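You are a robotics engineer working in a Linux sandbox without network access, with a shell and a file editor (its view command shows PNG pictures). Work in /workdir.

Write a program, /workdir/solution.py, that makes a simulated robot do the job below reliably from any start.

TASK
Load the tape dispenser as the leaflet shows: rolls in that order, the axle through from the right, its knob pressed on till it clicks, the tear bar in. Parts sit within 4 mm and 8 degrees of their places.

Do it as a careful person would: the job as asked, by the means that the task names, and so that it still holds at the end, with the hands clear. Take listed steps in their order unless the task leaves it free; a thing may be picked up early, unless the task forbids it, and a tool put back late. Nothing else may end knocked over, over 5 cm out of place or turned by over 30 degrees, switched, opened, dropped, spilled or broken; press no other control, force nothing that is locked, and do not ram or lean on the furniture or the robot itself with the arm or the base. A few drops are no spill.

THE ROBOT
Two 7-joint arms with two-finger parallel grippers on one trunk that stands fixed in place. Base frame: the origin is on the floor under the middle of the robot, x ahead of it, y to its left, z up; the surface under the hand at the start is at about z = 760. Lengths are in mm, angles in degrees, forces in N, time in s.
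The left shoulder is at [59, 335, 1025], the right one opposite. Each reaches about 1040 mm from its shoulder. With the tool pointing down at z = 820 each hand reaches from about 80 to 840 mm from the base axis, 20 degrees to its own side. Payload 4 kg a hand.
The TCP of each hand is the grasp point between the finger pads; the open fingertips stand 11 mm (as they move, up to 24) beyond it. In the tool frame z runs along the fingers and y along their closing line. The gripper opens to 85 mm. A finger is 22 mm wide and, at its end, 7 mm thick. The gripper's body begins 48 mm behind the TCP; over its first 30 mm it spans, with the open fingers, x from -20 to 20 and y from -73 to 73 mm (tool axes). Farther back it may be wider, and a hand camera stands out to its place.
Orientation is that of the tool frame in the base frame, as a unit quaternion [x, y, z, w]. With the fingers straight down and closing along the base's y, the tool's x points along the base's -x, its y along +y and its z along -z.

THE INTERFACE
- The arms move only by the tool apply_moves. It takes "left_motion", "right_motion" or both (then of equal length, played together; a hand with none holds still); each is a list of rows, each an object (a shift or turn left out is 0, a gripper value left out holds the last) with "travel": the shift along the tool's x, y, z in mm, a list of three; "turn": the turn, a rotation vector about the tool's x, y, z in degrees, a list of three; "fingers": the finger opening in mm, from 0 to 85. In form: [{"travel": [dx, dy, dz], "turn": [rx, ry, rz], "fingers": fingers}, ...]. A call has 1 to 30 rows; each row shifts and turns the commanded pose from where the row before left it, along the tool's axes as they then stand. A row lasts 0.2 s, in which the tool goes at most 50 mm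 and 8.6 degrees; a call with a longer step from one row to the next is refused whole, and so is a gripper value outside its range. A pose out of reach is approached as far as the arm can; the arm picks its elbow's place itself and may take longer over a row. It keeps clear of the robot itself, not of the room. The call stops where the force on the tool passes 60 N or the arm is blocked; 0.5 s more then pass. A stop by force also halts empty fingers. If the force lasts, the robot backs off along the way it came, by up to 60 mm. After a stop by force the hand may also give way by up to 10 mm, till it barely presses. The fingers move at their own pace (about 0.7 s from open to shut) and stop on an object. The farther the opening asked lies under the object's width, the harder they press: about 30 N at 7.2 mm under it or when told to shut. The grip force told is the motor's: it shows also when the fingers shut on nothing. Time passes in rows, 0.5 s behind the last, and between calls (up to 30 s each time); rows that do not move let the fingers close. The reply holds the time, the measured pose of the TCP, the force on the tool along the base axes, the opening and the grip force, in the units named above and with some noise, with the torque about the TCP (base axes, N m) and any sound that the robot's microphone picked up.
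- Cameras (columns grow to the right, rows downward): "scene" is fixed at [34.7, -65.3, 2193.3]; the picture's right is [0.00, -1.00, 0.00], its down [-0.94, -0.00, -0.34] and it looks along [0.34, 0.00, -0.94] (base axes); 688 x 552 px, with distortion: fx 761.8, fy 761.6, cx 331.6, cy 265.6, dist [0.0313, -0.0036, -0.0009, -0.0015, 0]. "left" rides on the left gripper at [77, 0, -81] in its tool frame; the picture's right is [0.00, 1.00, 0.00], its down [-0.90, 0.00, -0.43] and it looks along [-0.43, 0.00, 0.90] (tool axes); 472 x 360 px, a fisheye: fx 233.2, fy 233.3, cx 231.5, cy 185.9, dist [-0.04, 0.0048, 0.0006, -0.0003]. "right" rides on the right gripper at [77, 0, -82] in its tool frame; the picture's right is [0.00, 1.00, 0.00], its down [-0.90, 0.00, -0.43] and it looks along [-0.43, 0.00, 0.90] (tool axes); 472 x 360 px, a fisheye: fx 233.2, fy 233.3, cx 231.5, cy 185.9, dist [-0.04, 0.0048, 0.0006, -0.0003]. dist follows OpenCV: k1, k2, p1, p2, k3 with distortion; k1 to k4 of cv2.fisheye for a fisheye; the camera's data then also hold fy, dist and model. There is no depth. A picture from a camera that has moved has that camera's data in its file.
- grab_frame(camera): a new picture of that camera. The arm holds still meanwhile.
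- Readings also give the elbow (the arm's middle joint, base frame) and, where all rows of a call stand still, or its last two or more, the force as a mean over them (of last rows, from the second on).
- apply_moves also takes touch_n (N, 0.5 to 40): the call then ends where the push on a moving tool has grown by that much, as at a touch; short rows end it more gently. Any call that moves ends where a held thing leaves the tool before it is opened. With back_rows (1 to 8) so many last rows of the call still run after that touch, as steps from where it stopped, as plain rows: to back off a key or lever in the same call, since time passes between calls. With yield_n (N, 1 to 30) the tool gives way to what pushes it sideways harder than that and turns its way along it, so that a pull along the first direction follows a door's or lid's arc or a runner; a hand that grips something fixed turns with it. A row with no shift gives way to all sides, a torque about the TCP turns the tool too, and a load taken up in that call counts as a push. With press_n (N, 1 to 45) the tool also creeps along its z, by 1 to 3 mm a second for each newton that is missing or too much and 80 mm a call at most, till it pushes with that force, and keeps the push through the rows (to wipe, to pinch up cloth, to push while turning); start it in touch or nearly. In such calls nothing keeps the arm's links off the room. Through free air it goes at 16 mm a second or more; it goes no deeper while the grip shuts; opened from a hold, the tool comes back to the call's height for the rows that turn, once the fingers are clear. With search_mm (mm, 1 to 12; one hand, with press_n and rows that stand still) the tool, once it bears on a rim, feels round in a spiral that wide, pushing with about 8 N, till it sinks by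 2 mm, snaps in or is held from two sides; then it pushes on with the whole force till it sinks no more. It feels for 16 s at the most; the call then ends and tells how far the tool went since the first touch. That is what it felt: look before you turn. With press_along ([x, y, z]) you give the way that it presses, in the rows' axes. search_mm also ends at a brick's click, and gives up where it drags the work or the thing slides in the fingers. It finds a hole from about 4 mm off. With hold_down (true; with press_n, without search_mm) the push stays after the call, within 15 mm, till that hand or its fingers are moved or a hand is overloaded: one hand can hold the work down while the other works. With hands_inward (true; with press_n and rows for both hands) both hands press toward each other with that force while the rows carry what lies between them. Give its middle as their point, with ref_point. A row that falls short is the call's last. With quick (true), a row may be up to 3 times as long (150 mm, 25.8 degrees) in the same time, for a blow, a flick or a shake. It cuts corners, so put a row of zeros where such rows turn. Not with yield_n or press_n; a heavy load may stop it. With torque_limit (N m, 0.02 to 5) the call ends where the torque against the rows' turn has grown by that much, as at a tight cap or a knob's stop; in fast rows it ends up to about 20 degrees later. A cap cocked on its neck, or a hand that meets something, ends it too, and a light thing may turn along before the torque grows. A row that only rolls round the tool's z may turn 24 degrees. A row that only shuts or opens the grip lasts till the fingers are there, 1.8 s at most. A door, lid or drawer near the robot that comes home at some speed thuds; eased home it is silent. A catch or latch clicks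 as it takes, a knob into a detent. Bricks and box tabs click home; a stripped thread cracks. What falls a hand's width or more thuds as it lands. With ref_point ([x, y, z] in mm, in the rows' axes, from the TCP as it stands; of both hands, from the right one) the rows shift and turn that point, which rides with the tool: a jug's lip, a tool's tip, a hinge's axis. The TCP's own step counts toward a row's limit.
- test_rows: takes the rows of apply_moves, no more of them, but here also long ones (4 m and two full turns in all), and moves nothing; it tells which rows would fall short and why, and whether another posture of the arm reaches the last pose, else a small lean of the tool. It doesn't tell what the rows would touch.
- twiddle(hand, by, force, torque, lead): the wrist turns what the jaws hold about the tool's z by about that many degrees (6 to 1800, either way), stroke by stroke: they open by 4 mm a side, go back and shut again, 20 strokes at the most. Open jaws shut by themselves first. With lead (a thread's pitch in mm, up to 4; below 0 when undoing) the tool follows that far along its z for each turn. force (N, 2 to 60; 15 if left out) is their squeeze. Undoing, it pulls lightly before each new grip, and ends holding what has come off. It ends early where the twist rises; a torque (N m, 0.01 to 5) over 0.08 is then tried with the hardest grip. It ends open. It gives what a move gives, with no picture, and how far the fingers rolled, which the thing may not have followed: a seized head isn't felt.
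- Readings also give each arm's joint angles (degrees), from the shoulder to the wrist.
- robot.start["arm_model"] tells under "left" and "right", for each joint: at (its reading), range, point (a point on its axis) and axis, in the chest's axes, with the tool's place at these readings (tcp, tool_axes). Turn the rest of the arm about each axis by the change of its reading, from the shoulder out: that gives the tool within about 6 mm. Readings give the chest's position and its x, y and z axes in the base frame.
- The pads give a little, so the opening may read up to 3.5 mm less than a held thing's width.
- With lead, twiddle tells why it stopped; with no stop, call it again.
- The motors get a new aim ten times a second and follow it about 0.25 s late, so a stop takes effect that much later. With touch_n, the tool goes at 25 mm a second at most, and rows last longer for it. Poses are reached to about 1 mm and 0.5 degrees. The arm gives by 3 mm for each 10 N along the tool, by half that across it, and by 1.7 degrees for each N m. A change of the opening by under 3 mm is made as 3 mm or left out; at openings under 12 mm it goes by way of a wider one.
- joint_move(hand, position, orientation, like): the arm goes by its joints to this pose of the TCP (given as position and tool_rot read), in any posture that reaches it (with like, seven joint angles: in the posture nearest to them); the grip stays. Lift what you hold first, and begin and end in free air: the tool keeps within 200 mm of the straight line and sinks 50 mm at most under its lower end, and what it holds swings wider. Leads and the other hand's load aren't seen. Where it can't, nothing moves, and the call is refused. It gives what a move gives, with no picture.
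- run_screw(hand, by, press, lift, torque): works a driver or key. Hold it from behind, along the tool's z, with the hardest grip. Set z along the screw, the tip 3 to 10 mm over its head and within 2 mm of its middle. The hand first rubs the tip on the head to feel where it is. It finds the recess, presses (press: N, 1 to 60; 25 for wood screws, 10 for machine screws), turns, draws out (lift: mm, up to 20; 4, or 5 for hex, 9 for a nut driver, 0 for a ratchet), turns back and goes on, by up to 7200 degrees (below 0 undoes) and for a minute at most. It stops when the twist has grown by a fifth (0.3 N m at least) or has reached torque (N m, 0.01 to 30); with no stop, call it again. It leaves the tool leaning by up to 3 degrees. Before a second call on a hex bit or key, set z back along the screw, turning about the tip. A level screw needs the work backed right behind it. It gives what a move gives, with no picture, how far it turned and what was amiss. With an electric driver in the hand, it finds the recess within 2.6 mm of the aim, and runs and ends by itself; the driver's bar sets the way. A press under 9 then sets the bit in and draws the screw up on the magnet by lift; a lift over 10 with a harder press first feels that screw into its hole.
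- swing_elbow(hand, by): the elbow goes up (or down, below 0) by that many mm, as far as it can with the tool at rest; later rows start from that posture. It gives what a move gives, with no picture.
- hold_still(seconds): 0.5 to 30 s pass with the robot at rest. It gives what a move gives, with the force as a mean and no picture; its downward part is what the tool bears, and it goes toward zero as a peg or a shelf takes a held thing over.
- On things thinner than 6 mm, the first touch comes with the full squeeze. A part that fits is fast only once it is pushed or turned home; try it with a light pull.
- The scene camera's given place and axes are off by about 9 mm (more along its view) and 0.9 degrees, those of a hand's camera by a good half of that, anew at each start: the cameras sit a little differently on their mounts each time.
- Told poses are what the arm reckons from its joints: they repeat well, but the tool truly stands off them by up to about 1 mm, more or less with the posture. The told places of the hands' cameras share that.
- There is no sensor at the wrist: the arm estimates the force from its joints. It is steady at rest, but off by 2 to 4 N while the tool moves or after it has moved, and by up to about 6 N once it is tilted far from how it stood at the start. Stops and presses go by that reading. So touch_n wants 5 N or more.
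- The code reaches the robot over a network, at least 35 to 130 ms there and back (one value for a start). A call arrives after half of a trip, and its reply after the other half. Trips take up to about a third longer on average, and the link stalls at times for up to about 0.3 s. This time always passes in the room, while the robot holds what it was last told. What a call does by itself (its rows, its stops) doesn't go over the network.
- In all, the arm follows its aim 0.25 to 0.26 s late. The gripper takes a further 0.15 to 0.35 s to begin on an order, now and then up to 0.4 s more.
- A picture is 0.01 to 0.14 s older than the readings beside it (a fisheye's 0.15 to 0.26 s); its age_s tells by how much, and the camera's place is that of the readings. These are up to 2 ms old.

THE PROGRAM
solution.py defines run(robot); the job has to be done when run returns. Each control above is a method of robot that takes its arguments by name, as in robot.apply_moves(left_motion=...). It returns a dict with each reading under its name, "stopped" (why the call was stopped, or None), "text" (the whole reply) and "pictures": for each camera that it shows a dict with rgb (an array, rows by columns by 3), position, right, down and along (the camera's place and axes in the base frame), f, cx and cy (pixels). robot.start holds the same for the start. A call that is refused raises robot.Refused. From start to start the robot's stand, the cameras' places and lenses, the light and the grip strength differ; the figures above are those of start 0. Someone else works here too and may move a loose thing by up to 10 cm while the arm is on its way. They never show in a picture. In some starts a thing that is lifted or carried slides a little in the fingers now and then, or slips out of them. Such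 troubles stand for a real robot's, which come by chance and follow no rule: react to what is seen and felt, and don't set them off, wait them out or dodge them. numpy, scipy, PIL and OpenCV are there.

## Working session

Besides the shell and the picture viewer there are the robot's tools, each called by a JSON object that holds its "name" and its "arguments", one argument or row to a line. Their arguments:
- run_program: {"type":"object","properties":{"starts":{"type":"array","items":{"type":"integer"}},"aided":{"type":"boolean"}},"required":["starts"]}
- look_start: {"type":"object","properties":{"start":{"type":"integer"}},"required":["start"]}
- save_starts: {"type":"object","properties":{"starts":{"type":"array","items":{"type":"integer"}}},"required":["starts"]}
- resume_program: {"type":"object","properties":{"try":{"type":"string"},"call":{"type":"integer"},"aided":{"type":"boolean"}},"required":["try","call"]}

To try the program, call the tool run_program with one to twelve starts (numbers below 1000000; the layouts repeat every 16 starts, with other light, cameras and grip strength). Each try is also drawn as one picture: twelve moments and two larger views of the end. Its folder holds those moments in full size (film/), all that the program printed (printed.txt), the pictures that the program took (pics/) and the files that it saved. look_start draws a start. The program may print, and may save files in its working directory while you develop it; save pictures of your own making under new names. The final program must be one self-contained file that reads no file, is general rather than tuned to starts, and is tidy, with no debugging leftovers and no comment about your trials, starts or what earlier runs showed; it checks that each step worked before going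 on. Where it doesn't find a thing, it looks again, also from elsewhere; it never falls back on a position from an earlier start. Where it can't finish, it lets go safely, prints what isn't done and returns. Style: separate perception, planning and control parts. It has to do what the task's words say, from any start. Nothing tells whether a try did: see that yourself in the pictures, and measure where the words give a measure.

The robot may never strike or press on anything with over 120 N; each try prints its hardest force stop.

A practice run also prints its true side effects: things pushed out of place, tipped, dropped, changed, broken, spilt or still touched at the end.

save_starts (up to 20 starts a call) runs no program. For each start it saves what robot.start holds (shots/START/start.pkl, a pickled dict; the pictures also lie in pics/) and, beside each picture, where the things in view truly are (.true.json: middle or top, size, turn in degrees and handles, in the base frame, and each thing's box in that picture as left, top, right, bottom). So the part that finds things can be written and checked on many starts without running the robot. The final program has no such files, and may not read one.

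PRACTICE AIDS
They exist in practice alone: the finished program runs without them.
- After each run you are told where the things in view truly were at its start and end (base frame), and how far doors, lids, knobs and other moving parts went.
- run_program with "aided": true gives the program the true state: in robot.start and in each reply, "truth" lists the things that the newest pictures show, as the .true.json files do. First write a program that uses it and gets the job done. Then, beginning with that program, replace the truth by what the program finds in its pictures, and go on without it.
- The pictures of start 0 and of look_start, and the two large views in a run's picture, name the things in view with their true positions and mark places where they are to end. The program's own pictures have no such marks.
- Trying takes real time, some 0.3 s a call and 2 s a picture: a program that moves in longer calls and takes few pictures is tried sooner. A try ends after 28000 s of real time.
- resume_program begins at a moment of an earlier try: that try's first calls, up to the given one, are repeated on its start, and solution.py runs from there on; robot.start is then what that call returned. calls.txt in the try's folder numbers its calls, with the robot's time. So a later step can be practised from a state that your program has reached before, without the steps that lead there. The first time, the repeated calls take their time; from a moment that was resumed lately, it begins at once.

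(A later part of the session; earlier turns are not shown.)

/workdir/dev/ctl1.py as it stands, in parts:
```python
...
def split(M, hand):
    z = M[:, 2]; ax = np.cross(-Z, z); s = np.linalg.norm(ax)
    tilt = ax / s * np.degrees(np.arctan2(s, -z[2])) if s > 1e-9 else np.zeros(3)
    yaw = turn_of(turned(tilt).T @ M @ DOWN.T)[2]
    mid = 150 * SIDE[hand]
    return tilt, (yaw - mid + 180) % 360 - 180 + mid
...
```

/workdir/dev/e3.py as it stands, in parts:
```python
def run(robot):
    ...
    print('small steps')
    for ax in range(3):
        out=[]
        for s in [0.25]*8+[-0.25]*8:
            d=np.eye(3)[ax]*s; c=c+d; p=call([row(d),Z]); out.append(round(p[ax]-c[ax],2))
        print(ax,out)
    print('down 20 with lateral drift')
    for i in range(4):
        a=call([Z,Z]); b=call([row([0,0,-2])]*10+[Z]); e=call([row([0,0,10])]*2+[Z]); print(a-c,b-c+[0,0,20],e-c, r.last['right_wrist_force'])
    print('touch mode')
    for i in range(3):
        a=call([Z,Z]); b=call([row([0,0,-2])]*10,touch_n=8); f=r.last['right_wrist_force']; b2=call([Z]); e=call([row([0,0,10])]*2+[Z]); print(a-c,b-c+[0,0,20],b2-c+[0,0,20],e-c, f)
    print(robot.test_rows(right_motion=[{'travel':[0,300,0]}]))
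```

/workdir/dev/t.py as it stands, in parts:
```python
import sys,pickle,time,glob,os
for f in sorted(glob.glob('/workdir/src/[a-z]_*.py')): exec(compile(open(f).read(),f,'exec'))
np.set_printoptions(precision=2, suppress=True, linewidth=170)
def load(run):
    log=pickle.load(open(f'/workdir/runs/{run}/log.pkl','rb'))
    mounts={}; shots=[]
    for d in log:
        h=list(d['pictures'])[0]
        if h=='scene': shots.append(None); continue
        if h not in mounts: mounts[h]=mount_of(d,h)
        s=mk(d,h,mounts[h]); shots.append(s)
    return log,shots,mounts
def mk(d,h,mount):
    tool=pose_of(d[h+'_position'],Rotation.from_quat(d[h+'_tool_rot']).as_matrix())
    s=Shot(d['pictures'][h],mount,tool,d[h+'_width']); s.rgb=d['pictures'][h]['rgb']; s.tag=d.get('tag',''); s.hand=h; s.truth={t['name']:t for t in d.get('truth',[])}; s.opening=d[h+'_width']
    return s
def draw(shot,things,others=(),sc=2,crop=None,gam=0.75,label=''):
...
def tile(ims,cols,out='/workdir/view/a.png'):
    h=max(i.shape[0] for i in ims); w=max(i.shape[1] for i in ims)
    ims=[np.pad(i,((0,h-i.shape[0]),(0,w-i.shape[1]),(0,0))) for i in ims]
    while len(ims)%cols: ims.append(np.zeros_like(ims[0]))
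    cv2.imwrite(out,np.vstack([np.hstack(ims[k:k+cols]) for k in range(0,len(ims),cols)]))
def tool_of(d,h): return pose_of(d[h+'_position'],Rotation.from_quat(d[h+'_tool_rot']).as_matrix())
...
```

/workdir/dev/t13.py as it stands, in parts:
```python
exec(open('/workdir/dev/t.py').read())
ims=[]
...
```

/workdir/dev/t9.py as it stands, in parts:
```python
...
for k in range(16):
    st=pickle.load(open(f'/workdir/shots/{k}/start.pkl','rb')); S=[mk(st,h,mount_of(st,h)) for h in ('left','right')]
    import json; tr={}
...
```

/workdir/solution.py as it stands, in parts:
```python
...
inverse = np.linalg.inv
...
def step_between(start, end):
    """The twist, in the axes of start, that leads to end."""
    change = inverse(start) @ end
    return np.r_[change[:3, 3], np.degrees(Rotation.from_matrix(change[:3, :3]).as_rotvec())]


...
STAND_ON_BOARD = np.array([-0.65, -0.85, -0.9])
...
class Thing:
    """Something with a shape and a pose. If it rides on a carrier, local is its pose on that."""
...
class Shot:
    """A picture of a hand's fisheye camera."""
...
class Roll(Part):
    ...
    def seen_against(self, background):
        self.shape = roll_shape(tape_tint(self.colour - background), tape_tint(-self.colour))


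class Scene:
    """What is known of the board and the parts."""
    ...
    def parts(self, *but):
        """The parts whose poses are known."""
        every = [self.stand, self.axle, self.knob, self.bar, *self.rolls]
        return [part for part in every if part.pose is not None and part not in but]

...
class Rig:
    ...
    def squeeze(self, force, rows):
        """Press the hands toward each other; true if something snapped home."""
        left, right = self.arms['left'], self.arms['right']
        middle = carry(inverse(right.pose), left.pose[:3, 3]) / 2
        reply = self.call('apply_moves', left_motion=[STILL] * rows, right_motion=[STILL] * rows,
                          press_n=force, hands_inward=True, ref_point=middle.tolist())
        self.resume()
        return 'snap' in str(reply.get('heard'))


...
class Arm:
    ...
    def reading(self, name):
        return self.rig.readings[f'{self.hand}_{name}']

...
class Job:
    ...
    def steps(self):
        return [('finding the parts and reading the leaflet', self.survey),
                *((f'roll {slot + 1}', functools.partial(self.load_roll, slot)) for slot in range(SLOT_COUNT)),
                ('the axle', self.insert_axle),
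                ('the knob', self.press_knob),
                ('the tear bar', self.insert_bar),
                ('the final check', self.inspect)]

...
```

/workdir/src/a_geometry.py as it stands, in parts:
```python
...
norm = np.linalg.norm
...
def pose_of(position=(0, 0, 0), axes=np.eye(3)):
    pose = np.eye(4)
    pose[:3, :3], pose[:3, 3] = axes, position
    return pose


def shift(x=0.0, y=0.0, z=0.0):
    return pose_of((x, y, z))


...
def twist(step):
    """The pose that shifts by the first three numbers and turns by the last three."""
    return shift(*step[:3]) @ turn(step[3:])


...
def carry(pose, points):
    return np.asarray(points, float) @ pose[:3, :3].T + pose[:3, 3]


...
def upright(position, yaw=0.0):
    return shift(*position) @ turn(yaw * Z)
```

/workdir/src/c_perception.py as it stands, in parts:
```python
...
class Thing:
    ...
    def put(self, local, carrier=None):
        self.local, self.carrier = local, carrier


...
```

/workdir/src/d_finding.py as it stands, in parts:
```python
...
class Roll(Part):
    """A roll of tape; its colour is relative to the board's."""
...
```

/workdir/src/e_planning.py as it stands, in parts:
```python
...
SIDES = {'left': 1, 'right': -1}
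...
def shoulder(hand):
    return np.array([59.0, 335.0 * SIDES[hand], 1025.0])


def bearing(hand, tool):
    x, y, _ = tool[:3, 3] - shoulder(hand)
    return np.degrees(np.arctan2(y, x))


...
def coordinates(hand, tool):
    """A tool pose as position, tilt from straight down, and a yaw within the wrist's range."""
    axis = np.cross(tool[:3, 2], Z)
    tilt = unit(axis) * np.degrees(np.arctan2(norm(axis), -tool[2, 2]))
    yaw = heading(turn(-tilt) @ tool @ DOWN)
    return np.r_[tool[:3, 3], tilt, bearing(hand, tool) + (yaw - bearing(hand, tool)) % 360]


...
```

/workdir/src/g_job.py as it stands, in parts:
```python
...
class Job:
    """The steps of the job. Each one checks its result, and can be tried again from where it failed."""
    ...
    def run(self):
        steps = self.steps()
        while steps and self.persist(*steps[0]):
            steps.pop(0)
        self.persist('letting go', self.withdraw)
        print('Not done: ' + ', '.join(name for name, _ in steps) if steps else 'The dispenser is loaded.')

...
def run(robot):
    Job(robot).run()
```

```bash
        spin = spin_for('right', AXLE_GRIP, self.stand.pose @ AXLE_SEAT, axle.local)[0]
        way = [self.stand.pose @ shift(z=1.5 * NUDGES[self.attempt]) @ seat @ spin @ inverse(axle.local)
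               for seat in (start, AXLE_SEAT @ shift(y=4))]
        right.land(way[0])
        short = right.feel(way[1], 10)
        if short > 5.5:
            right.to(way[0], 15).go()
        left.to(shift(y=10) @ left.aim, 5).rise().go()
        if short > 5.5:
            raise Setback('the axle does not go through')
        self.release(axle, AXLE_SEAT)
        shot = right.look()
        self.check_stand(shot)
        if not self.is_seated(axle, AXLE_SEAT, shot, (0, 6, 0, 0, 0, 0)):
            raise Setback('the axle is not seen home')

    def sight_axle(self):
        """The right camera can't see the axle's tip: the left one tells its height, against the stand."""
        axle = self.scene.axle
        shot = self.view(self.left, carry(self.stand.pose, (HOLE_X, -STAND_END, HOLE_Z)), 170, 180, 55)
        shot.mount = Thing('camera', [], shot.mount.pose)
        fit({shot.mount: (3, 3, 3, 0, 0, 0)}, [(self.stand, shot)], self.scene.parts())
        if support(self.stand, shot, self.scene.parts()) < self.stand.enough:
            raise Setback('the stand is not seen beside the axle')
        if not self.scene.track(axle, [shot], (0, 0, 0, 3, 0, 0)):
            raise Setback("the axle's tip is not seen")

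    def press_knob(self):
        knob, axle, right = self.scene.knob, self.scene.axle, self.right
        left = self.fetch(knob, KNOB_GRIP, KNOB_SEAT)
        self.hover(knob, shift(0, -40, 55) @ KNOB_SEAT, (0, 6, 5, 0, 0, 0))
        left.travel(self.tool_at(knob, shift(0, 25, 55) @ KNOB_SEAT))
        self.grasp(self.use(right), axle, AXLE_GRIP, hold_pose(AXLE_GRIP, 0))
        try:
            self.busy = left
            self.hover(knob, shift(0, -20, 55) @ KNOB_SEAT, (0, 6, 5, 0, 0, 0))
            seat = shift(z=1.2 * NUDGES[self.attempt]) @ KNOB_SEAT
            left.travel(self.tool_at(knob, shift(y=PEG_LENGTH + 8) @ seat))
            left.look()
            left.to(self.tool_at(knob, seat), 3).go()
            clicked = any(self.rig.squeeze(force, 5) for force in (12, 20, 26, 32, 38))
            self.rig.squeeze(1, 10)
            if not clicked:
                left.to(self.tool_at(knob, shift(y=PEG_LENGTH + 10) @ seat), 5).go()
                raise Setback('the knob does not click')
            self.release(knob, KNOB_SEAT)
        finally:
            right.fingers(AXLE_GRIP.release).to(right.aim @ shift(z=-STANDOFF), 28).go()
        shot = left.look()
        self.check_stand(shot)
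        self.is_seated(knob, KNOB_SEAT, shot, (0, 5, 0, 0, 0, 0))

    def insert_bar(self):
        bar = self.scene.bar
        above = shift(z=GROOVE_TOP - GROOVE_FLOOR + 6) @ BAR_SEAT
        arm = self.fetch(bar, BAR_GRIP, BAR_SEAT)
        for _ in range(3):
            self.hover(bar, above, (1.5, 6, 0, 0, 0, 1))
            miss = step_between(self.stand.pose @ above, bar.pose)
            if abs(miss[0]) + np.radians(abs(miss[5])) * BAR_LENGTH / 2 < 0.4:
                break
        if arm.feel(self.tool_at(bar, shift(0.5 * NUDGES[self.attempt], 0, -1) @ BAR_SEAT), 7) > 3.5:
            raise Setback('the tear bar does not go into its grooves')
        self.release(bar, BAR_SEAT)
        shot = arm.look()
        self.check_stand(shot)
        if not self.is_seated(bar, BAR_SEAT, shot, (2, 5, 0, 0, 0, 1)):
            raise Setback('the tear bar is not seen in its grooves')

    def inspect(self):
        middle = carry(self.stand.pose, self.stand.middle)
        shot = self.view(self.busy, middle, 210, 180, 35)
        self.check_stand(shot)


def run(robot):
    Job(robot).run()
E
sed -i 's/^import itertools$/import functools\nimport itertools/' src/a_geometry.py
cat > dev/tail.py <<'E'


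# ---- development recorder (not part of the final program) ----
class _Recorder:
    def __init__(self, robot):
        self._robot, self.start, self.Refused, self.calls = robot, robot.start, robot.Refused, []

    def __getattr__(self, name):
        def call(**arguments):
            try:
                reply = getattr(self._robot, name)(**arguments)
            except self.Refused as refusal:
                self.calls.append((name, arguments, str(refusal)))
                raise
            self.calls.append((name, arguments, dict(reply)))
            return reply
        return call


_run = run


def run(robot):
    import pickle, traceback
    recorder = _Recorder(robot)
    try:
        _run(recorder)
    except Exception:
        print(traceback.format_exc()[-700:])
    finally:
        pickle.dump((dict(robot.start), recorder.calls), open('rec.pkl', 'wb'))
E
cat > build.sh <<'E'
#!/bin/sh
# ./build.sh [dev]
cd /workdir && cat src/[a-z]_*.py > solution.py
[ "$1" = dev ] && cat dev/tail.py >> solution.py
python3 -c "import ast;ast.parse(open('/workdir/solution.py').read())" && wc -l solution.py
E
chmod +x build.sh; ./build.sh dev; python3 -m pyflakes solution.py 2>&1 | head
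```

```text
1331 solution.py
python3.13: No module named pyflakes
```

```bash
cd /workdir && cat > dev/dry.py <<'E'
exec(open('/workdir/dev/t.py').read())
import sys
class Fake:
    class Refused(Exception): pass
    def __init__(s,k):
        s.start=pickle.load(open(f'/workdir/shots/{k}/start.pkl','rb')); s.P={h:tool_of(s.start,h) for h in SIDES}; s.w={h:85 for h in SIDES}; s.t=0; s.worst={h:[0,999,-999] for h in SIDES}; s.n=0; s.near=1e9
    def reply(s,**k):
        d=dict(stopped=None,**k); s.n+=1
        for h in SIDES:
            d[h+'_position']=s.P[h][:3,3].tolist(); d[h+'_tool_rot']=Rotation.from_matrix(s.P[h][:3,:3]).as_quat().tolist(); d[h+'_width']=s.w[h]; d[h+'_wrist_force']=[0,0,0]
        return d
    def apply_moves(s,left_motion=None,right_motion=None,**k):
        for h,rows in (('left',left_motion),('right',right_motion)):
            for r in rows or []:
                tr,tu=np.array(r.get('travel',[0,0,0])),np.array(r.get('turn',[0,0,0]))
                assert norm(tr)<=50 and (norm(tu)<=8.6 or norm(tr)==0 and norm(tu[:2])==0 and norm(tu)<=24),r
                s.P[h]=s.P[h]@twist(np.r_[tr,tu])
                if 'fingers' in r: s.w[h]={38:45,0:(4 if s.job.scene.knob.carrier is s.job.stand else 28)}.get(r['fingers'],r['fingers'])
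                w=s.worst[h]; rel=coordinates(h,s.P[h])[6]-bearing(h,s.P[h]); w[:]=max(w[0],norm(carry(s.P[h],-309.5*Z)-shoulder(h))),min(w[1],rel),max(w[2],rel)
                s.near=min(s.near,min(norm(carry(s.P['left'],-a*Z)-carry(s.P['right'],-a*Z)) for a in (0,100,200,300)))
        s.t+=0.6+0.2*len(left_motion or right_motion)
        return s.reply(heard='snap' if k.get('press_n',0)>22 else None)
    def joint_move(s,hand,position,orientation,like): s.P[hand]=pose_of(position,Rotation.from_quat(orientation).as_matrix()); s.t+=3; return s.reply()
    def grab_frame(s,camera): s.t+=0.5; return dict(pictures=s.start['pictures'])
def fit(*a,**k): pass
def support(*a,**k): return 1
for k,b in ((0,(575,-130)),(1,(525,-80)),(2,(675,-230)),(4,(675,-80))):
    f=Fake(k); j=f.job=Job(f); sc=j.scene; B=upright((*b,771.5))
    def seek(part,shots,yaws):
        if part is not sc.stand and (part is sc.knob)!=(shots[0].mount is j.left.mount): return False
        part.pose=B@{sc.stand:shift(32,20,0),sc.knob:shift(-61,120,14),sc.bar:shift(-75,-20,12),sc.axle:shift(-62,-362,24.8)}[part]; return True
    def rolls(shot):
        if sc.rolls: return
        for x,y in [(48,274),(-62,178),(-62,226),(-62,322),(48,226),(-62,274),(48,322)]:
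            sc.rolls.append(Roll(np.array([.1,-.5,-.3]))); sc.rolls[-1].pose=B@shift(x,y,22.5)
    sc.seek=seek; sc.find_rolls=rolls; sc.find_board=lambda s:(sc.board.put(B),True)[1]; sc.read_leaflet=lambda s:sc.rolls; sc.looks_like=lambda *a:True
    j.run(); print(k,round(f.t),f.n,{h:np.round(w).tolist() for h,w in f.worst.items()},round(f.near))
E
python3 dev/dry.py
```

```text
The dispenser is loaded.
0 245 116 {'left': [694.0, 91.0, 318.0], 'right': [702.0, 42.0, 289.0]} 207
The dispenser is loaded.
1 243 116 {'left': [698.0, 91.0, 318.0], 'right': [611.0, 57.0, 285.0]} 208
The dispenser is loaded.
2 243 114 {'left': [699.0, 127.0, 312.0], 'right': [702.0, 50.0, 295.0]} 207
The dispenser is loaded.
4 246 116 {'left': [702.0, 91.0, 303.0], 'right': [697.0, 63.0, 281.0]} 207
```

{"name": "run_program", "arguments": {
  "starts": [1,2,4,9,10,14]
}}

```text
start 1: the program ran to its end; ended at 304 s after 176 calls; force stops 0; side effects: none; picture: runs/012_start1/film.png
truly, at the start (base frame, mm): teal tape roll middle [574.0, 194.0, 794.0], turned 0.0 degrees; yellow tape roll middle [463.0, 98.0, 794.0], turned 0.0 degrees; purple tape roll middle [464.0, 146.0, 794.0], turned 0.0 degrees; red tape roll middle [464.0, 242.0, 794.0], turned 0.0 degrees; green tape roll middle [574.0, 146.0, 794.0], turned 0.0 degrees; orange tape roll middle [464.0, 194.0, 794.0], turned 0.0 degrees; blue tape roll middle [574.0, 242.0, 794.0], turned 0.0 degrees; wooden axle middle [463.0, -340.0, 796.0], turned 0.0 degrees; tear bar middle [450.0, -100.0, 783.0], turned -90.0 degrees; red axle knob middle [464.0, 40.0, 785.0], turned 180.0 degrees; black tape roll middle [464.0, 290.0, 794.0], turned 0.0 degrees; pink tape roll middle [574.0, 290.0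, 794.0], turned 0.0 degrees; tape dispenser leaflet middle [732.0, 300.0, 893.0], turned -90.0 degrees; tape stand middle [557.0, -60.0, 799.0], turned -90.0 degrees; tape project board middle [525.0, -80.0, 776.0], turned -90.0 degrees; green marker middle [725.0, -90.0, 789.0], turned -179.0 degrees
truly, at the end (base frame, mm): teal tape roll middle [569.0, 6.0, 807.0], turned -1.0 degrees; purple tape roll middle [568.0, -35.0, 808.0], turned 0.0 degrees; red tape roll middle [568.0, -57.0, 807.0], turned 0.0 degrees; green tape roll middle [568.0, -77.0, 808.0], turned 0.0 degrees; orange tape roll middle [569.0, -98.0, 808.0], turned -1.0 degrees; blue tape roll middle [568.0, -118.0, 808.0], turned 0.0 degrees; wooden axle middle [570.0, -66.0, 807.0], turned 0.0 degrees; tear bar middle [450.0, -100.0, 783.0], turned -90.0 degrees; red axle knob middle [464.0, 46.0, 785.0], turned -178.0 degrees; black tape roll middle [464.0, 290.0, 794.0], turned 0.0 degrees; pink tape roll middle [574.0, 290.0, 794.0], turned 0.0 degrees; tape dispenser leaflet middle [732.0, 300.0, 893.0], turned -90.0 degrees; tape project board middle [525.0, -80.0, 776.0], turned -90.0 degrees; tape stand middle [557.0, -56.0, 799.0], turned -90.0 degrees; cap of the green marker middle [726.0, -141.0, 790.0], turned -179.0 degrees; cap of the blue marker middle [744.0, -140.0, 790.0], turned 0.0 degrees
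the knob: the fingers missed the axle
the knob: the fingers missed the axle
the knob: the knob does not click
the knob: the knob is not seen in the fingers
the knob: the knob is not seen in the fingers
Not done: the knob, the tear bar, the final check

start 2: the program ran to its end; ended at 304 s after 150 calls; force stops 0; side effects: none; picture: runs/012_start2/film.png
truly, at the start (base frame, mm): teal tape roll middle [723.0, 44.0, 794.0], turned 0.0 degrees; yellow tape roll middle [613.0, -52.0, 794.0], turned 0.0 degrees; purple tape roll middle [613.0, -4.0, 794.0], turned 0.0 degrees; red tape roll middle [613.0, 92.0, 794.0], turned 0.0 degrees; green tape roll middle [723.0, -4.0, 794.0], turned 0.0 degrees; orange tape roll middle [613.0, 44.0, 794.0], turned 0.0 degrees; blue tape roll middle [723.0, 92.0, 794.0], turned 0.0 degrees; wooden axle middle [613.0, -491.0, 796.0], turned 0.0 degrees; tear bar middle [600.0, -250.0, 783.0], turned -90.0 degrees; red axle knob middle [614.0, -110.0, 785.0], turned 180.0 degrees; black tape roll middle [614.0, 140.0, 794.0], turned 0.0 degrees; pink tape roll middle [724.0, 140.0, 794.0], turned 0.0 degrees; tape project board middle [675.0, -230.0, 776.0], turned -90.0 degrees; tape stand middle [707.0, -210.0, 799.0], turned -90.0 degrees; tape dispenser leaflet middle [882.0, 150.0, 893.0], turned -90.0 degrees
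truly, at the end (base frame, mm): teal tape roll middle [723.0, 44.0, 794.0], turned 0.0 degrees; yellow tape roll middle [613.0, -52.0, 794.0], turned 0.0 degrees; purple tape roll middle [613.0, -4.0, 794.0], turned 0.0 degrees; red tape roll middle [613.0, 92.0, 794.0], turned 0.0 degrees; green tape roll middle [723.0, -4.0, 794.0], turned 0.0 degrees; orange tape roll middle [613.0, 44.0, 794.0], turned 0.0 degrees; blue tape roll middle [723.0, 92.0, 794.0], turned 0.0 degrees; wooden axle middle [613.0, -491.0, 796.0], turned 0.0 degrees; tear bar middle [600.0, -250.0, 783.0], turned -90.0 degrees; red axle knob middle [614.0, -110.0, 785.0], turned 180.0 degrees; black tape roll middle [614.0, 140.0, 794.0], turned 0.0 degrees; tape project board middle [675.0, -230.0, 776.0], turned -90.0 degrees; tape stand middle [707.0, -210.0, 799.0], turned -90.0 degrees; pink tape roll middle [724.0, 140.0, 794.0], turned 0.0 degrees
finding the parts and reading the leaflet: a part or the order of the rolls was not found
finding the parts and reading the leaflet: a part or the order of the rolls was not found
finding the parts and reading the leaflet: a part or the order of the rolls was not found
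finding the parts and reading the leaflet: a part or the order of the rolls was not found
finding the parts and reading the leaflet: a part or the order of the rolls was not found
Not done: finding the parts and reading the leaflet, roll 1, roll 2, roll 3, roll 4, roll 5, roll 6, roll 7, the axle, the knob, the tear bar, the final check

start 4: the program ran to its end; ended at 297 s after 176 calls; force stops 0; side effects: none; picture: runs/012_start4/film.png
truly, at the start (base frame, mm): teal tape roll middle [724.0, 194.0, 794.0], turned 0.0 degrees; yellow tape roll middle [613.0, 98.0, 794.0], turned 0.0 degrees; purple tape roll middle [614.0, 146.0, 794.0], turned 0.0 degrees; red tape roll middle [614.0, 242.0, 794.0], turned 0.0 degrees; green tape roll middle [724.0, 146.0, 794.0], turned 0.0 degrees; orange tape roll middle [614.0, 194.0, 794.0], turned 0.0 degrees; blue tape roll middle [724.0, 242.0, 794.0], turned 0.0 degrees; wooden axle middle [613.0, -341.0, 796.0], turned 0.0 degrees; tear bar middle [600.0, -100.0, 783.0], turned -90.0 degrees; red axle knob middle [614.0, 40.0, 785.0], turned 180.0 degrees; tape project board middle [675.0, -80.0, 776.0], turned -90.0 degrees; tape stand middle [707.0, -60.0, 799.0], turned -90.0 degrees; black tape roll middle [614.0, 290.0, 794.0], turned 0.0 degrees; pink tape roll middle [724.0, 290.0, 794.0], turned 0.0 degrees; green marker middle [875.0, -90.0, 789.0], turned -179.0 degrees; blue marker middle [893.0, -89.0, 790.0], turned 0.0 degrees
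truly, at the end (base frame, mm): teal tape roll middle [724.0, 194.0, 794.0], turned 0.0 degrees; yellow tape roll middle [722.0, -18.0, 808.0], turned 0.0 degrees; purple tape roll middle [614.0, 146.0, 794.0], turned 0.0 degrees; red tape roll middle [614.0, 242.0, 794.0], turned 0.0 degrees; green tape roll middle [721.0, 3.0, 808.0], turned 0.0 degrees; orange tape roll middle [614.0, 194.0, 794.0], turned 0.0 degrees; blue tape roll middle [724.0, 242.0, 794.0], turned 0.0 degrees; wooden axle middle [613.0, -341.0, 796.0], turned 0.0 degrees; tear bar middle [600.0, -100.0, 783.0], turned -90.0 degrees; red axle knob middle [614.0, 40.0, 785.0], turned 180.0 degrees; black tape roll middle [614.0, 290.0, 794.0], turned 0.0 degrees; pink tape roll middle [724.0, 290.0, 794.0], turned 0.0 degrees; tape project board middle [675.0, -80.0, 776.0], turned -90.0 degrees
finding the parts and reading the leaflet: a part or the order of the rolls was not found
roll 3: the roll was not found
roll 3: the roll was not found
roll 3: the roll was not found
roll 3: the roll was not found
roll 3: the roll was not found
Not done: roll 3, roll 4, roll 5, roll 6, roll 7, the axle, the knob, the tear bar, the final check

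start 9: the program ran to its end; ended at 277 s after 167 calls; force stops 0; side effects: none; picture: runs/012_start9/film.png
truly, at the start (base frame, mm): teal tape roll middle [623.0, 94.0, 794.0], turned 0.0 degrees; yellow tape roll middle [513.0, -2.0, 794.0], turned 0.0 degrees; purple tape roll middle [513.0, 46.0, 794.0], turned 0.0 degrees; red tape roll middle [514.0, 142.0, 794.0], turned 0.0 degrees; green tape roll middle [623.0, 46.0, 794.0], turned 0.0 degrees; orange tape roll middle [513.0, 94.0, 794.0], turned 0.0 degrees; blue tape roll middle [624.0, 142.0, 794.0], turned 0.0 degrees; wooden axle middle [513.0, -441.0, 796.0], turned 0.0 degrees; tear bar middle [500.0, -200.0, 783.0], turned -90.0 degrees; red axle knob middle [514.0, -60.0, 785.0], turned 180.0 degrees; tape stand middle [607.0, -160.0, 799.0], turned -90.0 degrees; tape project board middle [575.0, -180.0, 776.0], turned -90.0 degrees; black tape roll middle [514.0, 190.0, 794.0], turned 0.0 degrees; pink tape roll middle [624.0, 190.0, 794.0], turned 0.0 degrees; green marker middle [775.0, -190.0, 789.0], turned -179.0 degrees; cap of the green marker middle [776.0, -241.0, 790.0], turned -179.0 degrees
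truly, at the end (base frame, mm): teal tape roll middle [621.0, -97.0, 808.0], turned 0.0 degrees; yellow tape roll middle [618.0, -118.0, 808.0], turned 0.0 degrees; purple tape roll middle [618.0, -140.0, 808.0], turned 0.0 degrees; red tape roll middle [619.0, -159.0, 808.0], turned 180.0 degrees; green tape roll middle [619.0, -180.0, 808.0], turned -1.0 degrees; orange tape roll middle [517.0, 94.0, 794.0], turned -179.0 degrees; blue tape roll middle [624.0, 142.0, 794.0], turned 0.0 degrees; wooden axle middle [513.0, -441.0, 796.0], turned 0.0 degrees; tear bar middle [500.0, -200.0, 783.0], turned -90.0 degrees; red axle knob middle [514.0, -60.0, 785.0], turned 180.0 degrees; black tape roll middle [514.0, 190.0, 794.0], turned 0.0 degrees; tape project board middle [575.0, -180.0, 776.0], turned -90.0 degrees; pink tape roll middle [624.0, 190.0, 794.0], turned 0.0 degrees; tape stand middle [607.0, -160.0, 799.0], turned -90.0 degrees; tape dispenser leaflet middle [782.0, 200.0, 893.0], turned -90.0 degrees; cap of the green marker middle [776.0, -241.0, 790.0], turned -179.0 degrees
finding the parts and reading the leaflet: a part or the order of the rolls was not found
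finding the parts and reading the leaflet: a part or the order of the rolls was not found
roll 6: the roll is not seen in the fingers
roll 6: the roll is not seen in the fingers
roll 6: the roll is not seen in the fingers
roll 6: the roll is not seen in the fingers
roll 6: the roll is not seen in the fingers
Not done: roll 6, roll 7, the axle, the knob, the tear bar, the final check

start 10: the program ran to its end; ended at 318 s after 156 calls; force stops 0; side effects: none; picture: runs/012_start10/film.png
truly, at the start (base frame, mm): teal tape roll middle [723.0, 194.0, 794.0], turned 0.0 degrees; yellow tape roll middle [613.0, 98.0, 794.0], turned 0.0 degrees; purple tape roll middle [613.0, 146.0, 794.0], turned 0.0 degrees; red tape roll middle [613.0, 242.0, 794.0], turned 0.0 degrees; green tape roll middle [723.0, 146.0, 794.0], turned 0.0 degrees; orange tape roll middle [613.0, 194.0, 794.0], turned 0.0 degrees; blue tape roll middle [723.0, 242.0, 794.0], turned 0.0 degrees; wooden axle middle [613.0, -340.0, 796.0], turned 0.0 degrees; tear bar middle [600.0, -100.0, 783.0], turned -90.0 degrees; red axle knob middle [614.0, 40.0, 785.0], turned 180.0 degrees; black tape roll middle [613.0, 290.0, 794.0], turned 0.0 degrees; pink tape roll middle [723.0, 290.0, 794.0], turned 0.0 degrees; tape project board middle [675.0, -80.0, 776.0], turned -90.0 degrees; tape stand middle [707.0, -60.0, 799.0], turned -90.0 degrees; tape dispenser leaflet middle [882.0, 300.0, 893.0], turned -90.0 degrees
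truly, at the end (base frame, mm): teal tape roll middle [723.0, 194.0, 794.0], turned 0.0 degrees; yellow tape roll middle [613.0, 98.0, 794.0], turned 0.0 degrees; purple tape roll middle [613.0, 146.0, 794.0], turned 0.0 degrees; red tape roll middle [613.0, 242.0, 794.0], turned 0.0 degrees; green tape roll middle [723.0, 146.0, 794.0], turned 0.0 degrees; orange tape roll middle [613.0, 194.0, 794.0], turned 0.0 degrees; blue tape roll middle [723.0, 242.0, 794.0], turned 0.0 degrees; wooden axle middle [613.0, -340.0, 796.0], turned 0.0 degrees; tear bar middle [600.0, -100.0, 783.0], turned -90.0 degrees; red axle knob middle [614.0, 40.0, 785.0], turned 180.0 degrees; black tape roll middle [613.0, 290.0, 794.0], turned 0.0 degrees; pink tape roll middle [723.0, 290.0, 794.0], turned 0.0 degrees; tape project board middle [675.0, -80.0, 776.0], turned -90.0 degrees
finding the parts and reading the leaflet: a part or the order of the rolls was not found
finding the parts and reading the leaflet: a part or the order of the rolls was not found
finding the parts and reading the leaflet: a part or the order of the rolls was not found
finding the parts and reading the leaflet: a part or the order of the rolls was not found
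finding the parts and reading the leaflet: a part or the order of the rolls was not found
Not done: finding the parts and reading the leaflet, roll 1, roll 2, roll 3, roll 4, roll 5, roll 6, roll 7, the axle, the knob, the tear bar, the final check

start 14: the program ran to its end; ended at 334 s after 200 calls; force stops 0; side effects: none; picture: runs/012_start14/film.png
truly, at the start (base frame, mm): teal tape roll middle [723.0, 94.0, 794.0], turned 0.0 degrees; yellow tape roll middle [613.0, -2.0, 794.0], turned 0.0 degrees; purple tape roll middle [613.0, 46.0, 794.0], turned 0.0 degrees; red tape roll middle [614.0, 142.0, 794.0], turned 0.0 degrees; green tape roll middle [723.0, 46.0, 794.0], turned 0.0 degrees; orange tape roll middle [613.0, 94.0, 794.0], turned 0.0 degrees; blue tape roll middle [724.0, 142.0, 794.0], turned 0.0 degrees; wooden axle middle [613.0, -441.0, 796.0], turned 0.0 degrees; tear bar middle [600.0, -200.0, 783.0], turned -90.0 degrees; red axle knob middle [614.0, -60.0, 785.0], turned 180.0 degrees; black tape roll middle [614.0, 190.0, 794.0], turned 0.0 degrees; pink tape roll middle [724.0, 190.0, 794.0], turned 0.0 degrees; tape dispenser leaflet middle [882.0, 200.0, 893.0], turned -90.0 degrees; tape project board middle [675.0, -180.0, 776.0], turned -90.0 degrees
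truly, at the end (base frame, mm): teal tape roll middle [725.0, -92.0, 807.0], turned 179.0 degrees; yellow tape roll middle [724.0, -113.0, 807.0], turned 0.0 degrees; purple tape roll middle [727.0, -134.0, 807.0], turned 179.0 degrees; red tape roll middle [725.0, -155.0, 808.0], turned 179.0 degrees; green tape roll middle [726.0, -176.0, 808.0], turned 180.0 degrees; orange tape roll middle [727.0, -196.0, 807.0], turned 179.0 degrees; blue tape roll middle [723.0, -217.0, 807.0], turned 179.0 degrees; wooden axle middle [725.0, -164.0, 807.0], turned 179.0 degrees; tear bar middle [600.0, -200.0, 783.0], turned -90.0 degrees; red axle knob middle [614.0, -41.0, 785.0], turned 177.0 degrees; black tape roll middle [614.0, 190.0, 794.0], turned 0.0 degrees; tape project board middle [675.0, -180.0, 776.0], turned -90.0 degrees; pink tape roll middle [724.0, 190.0, 794.0], turned 0.0 degrees; tape stand middle [712.0, -155.0, 799.0], turned -91.0 degrees
finding the parts and reading the leaflet: a part or the order of the rolls was not found
roll 4: the roll is not seen in the fingers
the knob: the knob does not click
the knob: the knob is not seen in the fingers
the knob: the knob is not seen in the fingers
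the knob: the knob is not seen in the fingers
the knob: the knob is not seen in the fingers
Not done: the knob, the tear bar, the final check
```

```bash
cd /workdir && cat > dev/rp.py <<'E'
"""exec me. replay(run, current=False) -> looks (list of dict) ; each look has shot, stack, events, state"""
exec(open('/workdir/dev/t.py').read())
import copy,io,contextlib
class End(BaseException): pass
class Player:
    class Refused(Exception): pass
    def __init__(s,run):
        s.start,s.calls=pickle.load(open(f'/workdir/runs/{run}/rec.pkl','rb')); s.i=0; s.t=0
    def __getattr__(s,name):
        def call(**a):
            if s.i>=len(s.calls) or s.calls[s.i][0]!=name: raise End
            r=s.calls[s.i][2]; s.i+=1
            if isinstance(r,str): raise s.Refused(r)
            s.t=r.get('t',s.t)
            if s.hook: s.hook(name,s.calls[s.i-1][1],r)
            return r
        return call
def label(job,p):
    if p.name!='roll': return p.name
    return 'roll%d'%job.scene.rolls.index(p) if p in job.scene.rolls else 'cand'
def replay(run,current=False,cache=True):
    cf=f'/workdir/runs/{run}/looks.pkl'
    if cache and not current and os.path.exists(cf): return pickle.load(open(cf,'rb'))
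    G=dict(__name__='x')
    src=''.join(open(f).read() for f in sorted(glob.glob('/workdir/src/[a-z]_*.py'))) if current else open(f'/workdir/runs/{run}/solution.py').read()
    exec(compile(src,run,'exec'),G)
    P=Player(run); P.hook=None; job=G['Job'](P); looks=[]
    def state():
        sc=job.scene
        return dict(board=sc.board.pose,parts=[dict(name=p.name,label=label(job,p),pose=p.pose.copy(),local=p.local.copy(),carrier=getattr(p.carrier,'hand',getattr(p.carrier,'name',None)),colour=getattr(p,'colour',None)) for p in sc.parts()],mounts={h:a.mount.pose.copy() for h,a in job.rig.arms.items()})
    def close():
        if looks and 'after' not in looks[-1]: looks[-1]['after']=state()
    def hook(name,a,r):
        close()
        if name!='grab_frame' and looks:
            opts={k:v for k,v in a.items() if 'motion' not in k and k not in('ref_point','position','orientation','like')}
            if opts or r.get('stopped') or r.get('heard'):
                looks[-1]['events'].append(('call',P.i,r['t'],opts,(r.get('stopped') or '')[:60],r.get('heard'),{h:(np.array(r[h+'_position']),np.array(r[h+'_wrist_force']),r[h+'_width'],job.rig.arms[h].aim[:3,3].copy()) for h in SIDES if h+'_motion' in a}))
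    P.hook=hook
    look0=G['Arm'].look
    def look(arm):
        s=look0(arm); st=[]; f=sys._getframe(1)
        while f and f.f_code.co_name!='persist': st.append(f.f_code.co_name); f=f.f_back
        looks.append(dict(i=len(looks),call=P.i,t=P.t,hand=arm.hand,stack='<'.join(st),picture=P.calls[P.i-1][2]['pictures'][arm.hand],tool=arm.pose,opening=arm.reading('width'),before=state(),events=[]))
        return s
    G['Arm'].look=look
    bf=G['Scene'].best_fit
    def best_fit(sc,part,shots,poses,spread,*a,**k):
        q,pose=bf(sc,part,shots,poses,spread,*a,**k)
        looks[-1]['events'].append(('fit',label(job,part),q,pose,step_between(poses[0],pose) if pose is not None and len(poses)==1 else None,getattr(part,'colour',None))); return q,pose
    G['Scene'].best_fit=best_fit
    G['print']=lambda *a:looks[-1]['events'].append(('say',' '.join(map(str,a))))
    try: job.run()
    except End: looks[-1]['events'].append(('say','-- replay ended'))
    close()
    if not current: pickle.dump(looks,open(cf,'wb'))
    return looks
def trace(looks,lo=0,hi=999,cands=False):
    for L in looks[lo:hi]:
        out=[]
        for e in L['events']:
            if e[0]=='fit' and (cands or e[1]!='cand'): out.append(f"{e[1]} {e[2]:.2f} "+(str(np.round(e[4][np.abs(e[4])>1e-6],1).tolist()) if e[4] is not None and e[1]!='cand' else str(np.round(e[3][:3,3]).astype(int).tolist()) if e[3] is not None else ''))
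            if e[0]=='say': out.append('"'+e[1][-60:]+'"')
            if e[0]=='call': out.append(f"#{e[1]} {list(e[3].values())[0] if e[3] else ''} {e[4]} {e[5] or ''}"+' '.join(f"{h[0]}:d{np.round(v[0]-v[3],1).tolist()} F{np.round(v[1]).astype(int).tolist()}" for h,v in e[6].items()))
        print(L['i'],f"#{L['call']} {L['t']:.0f}s",L['hand'][0],L['stack'].replace('view<','').replace('load_roll','LR'),'|',' | '.join(out))
def rebuild(L,when='before',mount='after'):
    """scene and shot of a look, with the current source"""
    st=L[when]; sc=Scene(); sc.board.pose=st['board']; by={}
    m=Thing('camera',[],L[mount]['mounts'][L['hand']].copy()); s=Shot(L['picture'],m,L['tool'],L['opening']); s.rgb=L['picture']['rgb']; s.tag=f"{L['i']} {L['stack']}"
    for p in st['parts']:
        if p['name']=='roll':
            t=Roll(p['colour']); sc.rolls.append(t)
            if p['carrier']=='stand': t.seen_against(STAND_ON_BOARD)
        else: t={'stand':sc.stand,'axle':sc.axle,'knob':sc.knob,'tear bar':sc.bar}[p['name']]
        c=sc.stand if p['carrier']=='stand' else Thing('tool',[],p['pose']@inverse(p['local'])) if p['carrier'] else None
        t.put(p['local'].copy(),c); by[p['label']]=t
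    return sc,s,by
def overlay(L,when='after',sc_=1.5,crop=None,only=None):
    sc,s,by=rebuild(L,when); return draw(s,[by[o] for o in only] if only else sc.parts(),sc.parts(),sc=sc_,crop=crop)
E
cat > dev/tr.py <<'E'
exec(open('/workdir/dev/rp.py').read())
a=sys.argv
trace(replay(a[1]),*[int(x) for x in a[2:]])
E
cat > dev/ov.py <<'E'
exec(open('/workdir/dev/rp.py').read())
# ov.py scale cols run:idx,idx ...
ims=[]
for spec in sys.argv[3:]:
    run,idx=spec.split(':'); Ls=replay(run)
    ims+=[overlay(Ls[int(i)],sc_=float(sys.argv[1])) for i in idx.split(',')]
tile(ims,int(sys.argv[2]))
E
(for k in 1 2 4; do python3 dev/tr.py 012_start$k > /tmp/tr$k.txt 2>&1; done &  for k in 9 10 14; do python3 dev/tr.py 012_start$k > /tmp/tr$k.txt 2>&1; done; wait); cut -c1-260 /tmp/tr1.txt
```

```text
0 #3 8s l find_stand<survey | #4 right  
1 #6 19s r find_stand<survey | board 0.72 [526, -77, 772] | stand 0.62 [556, -57, 772]
2 #9 26s r calibrate<survey | 
3 #11 30s r calibrate<survey | 
4 #14 37s l calibrate<survey | 
5 #16 42s l calibrate<survey | 
6 #18 46s l view_board<survey | knob 0.81 [464, 42, 786] | axle 0.32 [459, -66, 796] | tear bar 0.49 [451, -98, 784]
7 #20 50s l survey | panel 0.62 [673, 175, 809]
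8 #23 58s r view_board<survey | axle 0.55 [463, -442, 796] | tear bar 0.70 [451, -100, 784]
9 #26 64s l grasp<fetch<LR | roll4 0.77 [-0.3, -0.2, -0.1] | #28 8  l:d[-0.2, -0.0, -0.2] F[0, 0, 0]
10 #31 71s l hover<LR | roll4 0.79 [0.7, 0.1, 1.6] | stand 0.80 [-0.2, 0.3, -0.1] | #33 8  l:d[0.2, 0.4, -0.3] F[0, 0, 2]
11 #35 76s l LR | stand 0.80 [-0.0, -0.2, -0.0] | roll4 0.71 [-1.4, -0.2, 0.2]
12 #37 78s l grasp<fetch<LR | roll1 0.71 [-0.6, -0.6, 1.6] | #39 8  l:d[0.1, -0.1, -0.1] F[1, 1, 1]
13 #42 86s l hover<LR | roll1 0.76 [0.9, -1.1, -0.2] | stand 0.80 [0.2, -0.3, -0.0] | #44 8  l:d[-0.0, 0.3, 0.0] F[2, 0, 0]
14 #46 91s l LR | stand 0.81 [0.0, 0.2, -0.0] | roll1 0.83 [2.0, -0.9, 0.1]
15 #48 94s l grasp<fetch<LR | roll0 0.82 [-0.5, -1.0, -0.1] | #50 8  l:d[0.2, -0.1, -0.1] F[0, 1, 1]
16 #53 102s l hover<LR | roll0 0.79 [1.1, -0.6, -0.5] | stand 0.78 [0.1, 0.3, -0.0] | #55 8  l:d[0.2, 0.0, 0.0] F[0, 1, 0]
17 #57 107s l LR | stand 0.83 [-0.2, -0.4, 0.1] | roll0 0.74 [-1.3, -0.0, 0.3]
18 #59 110s l grasp<fetch<LR | roll2 0.79 [-0.4, 0.1, 0.3] | #61 8  l:d[-0.1, -0.2, -0.4] F[2, 2, 0]
19 #64 118s l hover<LR | roll2 0.75 [0.2, -0.4, 0.5] | stand 0.76 [0.1, -0.2, 0.0] | #66 8  l:d[0.2, 0.2, 0.1] F[2, 0, 0]
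20 #68 123s l LR | stand 0.81 [0.0, 0.1, -0.0] | roll2 0.82 [-1.3, -0.3, 0.2]
21 #70 126s l grasp<fetch<LR | roll5 0.85 [-0.2, -0.6, -0.4] | #72 8  l:d[-0.1, 0.2, -0.4] F[2, -1, 0]
22 #75 134s l hover<LR | roll5 0.74 [0.2, -0.3, 0.1] | stand 0.64 [0.1, 0.1, -0.1] | #77 8  l:d[0.5, -0.1, 0.3] F[0, 0, 2]
23 #79 138s l LR | stand 0.75 [0.2, -0.2, 0.0] | roll5 0.75 [-1.6, 0.1, 0.2]
24 #81 141s l grasp<fetch<LR | roll3 0.88 [-1.0, -0.5, 0.6] | #83 8  l:d[0.1, 0.1, -0.8] F[1, -1, 1]
25 #86 150s l hover<LR | roll3 0.75 [0.4, -0.2, 0.6] | stand 0.73 [-0.2, -0.2, -0.1] | #88 8  l:d[0.1, -0.3, 0.2] F[1, 0, 2]
26 #90 154s l LR | stand 0.80 [0.1, -0.2, 0.1] | roll3 0.72 [-1.1, -0.5, 0.6]
27 #92 158s l grasp<fetch<LR | roll6 0.83 [0.2, -0.4, -0.7] | #94 8  l:d[-0.4, -0.0, 0.1] F[0, 2, 1]
28 #97 167s l hover<LR | roll6 0.77 [1.0, -1.3, -0.5] | stand 0.68 [-0.2, 0.7, 0.0] | #99 8  l:d[-0.1, 0.7, -0.7] F[0, 0, 0]
29 #101 172s l LR | stand 0.85 [-0.0, -0.0, -0.1] | roll6 0.74 [-1.6, 0.1, 0.7]
30 #104 178s r grasp<fetch<insert_axle | axle 0.59 [1.1, 1.6, 0.4] | #106 8  r:d[-0.2, -0.3, -0.1] F[0, -1, 0]
31 #109 187s r hover<insert_axle | axle 0.58 [0.0, -0.1, -1.9, -0.1, -0.0, 0.1] | stand 0.79 [0.3, -1.0, -0.1]
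32 #112 194s l sight_axle<insert_axle | axle 0.53 [-0.1] | #116 10  r:d[-0.2, -68.5, -0.3] F[0, -2, 0] | #117 10  r:d[-0.3, -2.6, -1.1] F[-1, -6, 2]
33 #120 216s r insert_axle | stand 0.78 [-0.3, 1.2, -0.1] | axle 0.63 [2.0]
34 #123 221s l grasp<fetch<press_knob | knob 0.70 [-0.5, -0.5, 1.5] | #125 8  l:d[-0.2, -1.0, -0.5] F[1, 1, 1]
35 #128 229s l hover<press_knob | knob 0.53 [-3.4, -3.5] | stand 0.88 [0.2, 0.4, 0.5]
36 #131 234s r grasp<press_knob | stand 0.78 [-0.1, -0.8, -0.4] | axle 0.70 [0.5, 0.0, -3.8] | #133 8 stopped in row 6 (right hand): the force on the tool changed r:d[0.2, 0.1, 24.4] F[-1, -1, 2] | "the knob: the fingers missed the axle"
37 #137 243s l hover<press_knob | knob 0.54 [0.3, 0.7] | stand 0.83 [-0.0, 1.2, 0.3]
38 #140 248s r grasp<press_knob | stand 0.76 [0.0, -1.0, -0.3] | axle 0.70 [-0.1, -0.0, 0.3] | #142 8 stopped in row 6 (right hand): the force on the tool changed r:d[-0.3, 0.1, 24.1] F[-1, -1, 1] | "the knob: the fingers missed the axle"
39 #146 256s l hover<press_knob | knob 0.55 [-0.1, -0.1] | stand 0.83 [-0.1, 0.9, 0.4]
40 #149 262s r grasp<press_knob | stand 0.75 [-0.2, -1.0, -0.3] | axle 0.69 [0.0, -0.0, -0.1] | #151 8  r:d[0.2, -1.0, 0.4] F[0, -1, 1]
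41 #154 268s l hover<press_knob | knob 0.53 [-0.9, -1.0] | stand 0.85 [0.3, 0.6, 0.3]
42 #156 270s l press_knob | #158 12  l:d[0.6, 3.6, -0.2] F[-1, 13, 4] r:d[-0.1, -3.4, 0.3] F[-1, -11, 2] | #159 20  l:d[0.3, -0.2, 0.3] F[-2, 20, 5] r:d[0.2, 0.2, -0.1] F[-2, -20, 2] | #160 26  l:d[1.8, -8.1, -1.9] F[0, 19, 4] r:d[-0.3, 5.3, -0.7] F[-1, -22, 1
43 #168 292s l hover<press_knob | knob 0.49 [7.6, 4.2] | "the knob: the knob is not seen in the fingers"
44 #170 293s l hover<press_knob | knob 0.55 [10.2, 9.1] | stand 0.83 [-0.5, 3.1, -0.3]
45 #172 295s l hover<press_knob | knob 0.46 [1.8, 3.0] | "the knob: the knob is not seen in the fingers" | #174 6 stopped in row 7 (left hand): the force on the tool changed  l:d[0.6, 0.4, 4.0] F[0, 1, 2] | "Not done: the knob, the tear bar, the final check"
```

```bash
cd /workdir && for k in 2 4 9 10; do echo == $k; head -22 /tmp/tr$k.txt | tail -17| cut -c1-200; done; python3 dev/ov.py 1.3 3 012_start1:7,32,35,36,42,44
```

```text
== 2
5 #16 43s l calibrate<survey | 
6 #18 46s l view_board<survey | knob 0.77 [614, -109, 786] | axle 0.45 [616, -304, 796] | tear bar 0.43 [560, -187, 784]
7 #20 51s l survey | panel 0.60 [824, 23, 808]
8 #23 58s r view_board<survey | tear bar 0.38 [561, -226, 784]
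9 #25 60s r view_board<survey | tear bar 0.36 [561, -2, 784]
10 #27 63s r view_board<survey | tear bar 0.44 [562, 98, 784]
11 #29 67s r survey | panel 0.74 [827, 197, 810]
12 #31 69s r view_board<survey | tear bar 0.26 [561, -111, 784]
13 #33 72s r survey | panel 0.64 [881, -403, 868]
14 #36 78s l view_board<survey | tear bar 0.46 [560, -123, 784]
15 #39 83s r view_board<survey | tear bar 0.31 [561, -379, 784] | " the leaflet: a part or the order of the rolls was not found"
16 #41 87s r calibrate<survey | 
17 #43 91s r calibrate<survey | 
18 #46 98s l calibrate<survey | 
19 #48 103s l calibrate<survey | 
20 #50 106s l view_board<survey | tear bar 0.42 [558, -193, 784]
21 #52 109s l survey | panel 0.59 [824, 22, 808]
== 4
5 #16 41s l calibrate<survey | 
6 #18 44s l view_board<survey | knob 0.76 [614, 41, 786] | axle 0.32 [586, -67, 797] | tear bar 0.55 [601, -98, 784]
7 #20 49s l survey | panel 0.62 [825, 173, 807]
8 #23 56s r view_board<survey | axle 0.48 [613, -443, 797]
9 #25 59s r view_board<survey | 
10 #28 65s l view_board<survey | 
11 #30 68s l survey | panel 0.75 [828, 349, 808]
12 #33 74s r view_board<survey | 
13 #35 77s r survey | panel 0.35 [880, -235, 867]
14 #38 82s l view_board<survey | 
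15 #41 86s r view_board<survey | " the leaflet: a part or the order of the rolls was not found"
16 #43 91s r calibrate<survey | 
17 #45 95s r calibrate<survey | 
18 #48 102s l calibrate<survey | 
19 #50 106s l calibrate<survey | 
20 #52 109s l view_board<survey | 
21 #54 112s l survey | panel 0.60 [824, 173, 809]
== 9
5 #16 42s l calibrate<survey | 
6 #18 46s l view_board<survey | knob 0.79 [514, -59, 786] | axle 0.36 [492, -210, 797] | tear bar 0.47 [501, -199, 784]
7 #20 50s l survey | panel 0.61 [724, 72, 808]
8 #23 56s r view_board<survey | axle 0.57 [513, -543, 797] | tear bar 0.72 [501, -200, 784]
9 #25 60s r view_board<survey | 
10 #27 62s r view_board<survey | 
11 #29 65s r survey | panel 0.72 [727, 247, 808]
12 #31 68s r view_board<survey | 
13 #34 72s l view_board<survey | 
14 #36 74s l survey | panel 0.58 [725, 70, 807]
15 #39 79s r view_board<survey | " the leaflet: a part or the order of the rolls was not found"
16 #41 82s r calibrate<survey | 
17 #43 86s r calibrate<survey | 
18 #46 92s l calibrate<survey | 
19 #48 96s l calibrate<survey | 
20 #50 100s l view_board<survey | 
21 #52 102s l survey | panel 0.62 [725, 72, 807]
== 10
5 #16 41s l calibrate<survey | 
6 #18 45s l view_board<survey | knob 0.79 [614, 39, 785] | axle 0.57 [618, -249, 796] | tear bar 0.33 [557, -90, 783]
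7 #20 49s l survey | panel 0.60 [825, 173, 807]
8 #23 56s r view_board<survey | tear bar 0.35 [563, -89, 783]
9 #25 60s r view_board<survey | tear bar 0.45 [562, 140, 783]
10 #28 66s l view_board<survey | tear bar 0.39 [559, -159, 783]
11 #30 69s l survey | panel 0.72 [826, 344, 809]
12 #33 75s r view_board<survey | tear bar 0.30 [560, -186, 783]
13 #35 78s r survey | panel 0.40 [880, -233, 867]
14 #38 83s l view_board<survey | tear bar 0.39 [558, 48, 783]
15 #41 88s r view_board<survey | tear bar 0.34 [563, -151, 783] | " the leaflet: a part or the order of the rolls was not found"
16 #43 92s r calibrate<survey | 
17 #45 97s r calibrate<survey | 
18 #48 103s l calibrate<survey | 
19 #50 107s l calibrate<survey | 
20 #52 111s l view_board<survey | tear bar 0.39 [559, -37, 784]
21 #54 114s l survey | panel 0.61 [825, 173, 808]
```

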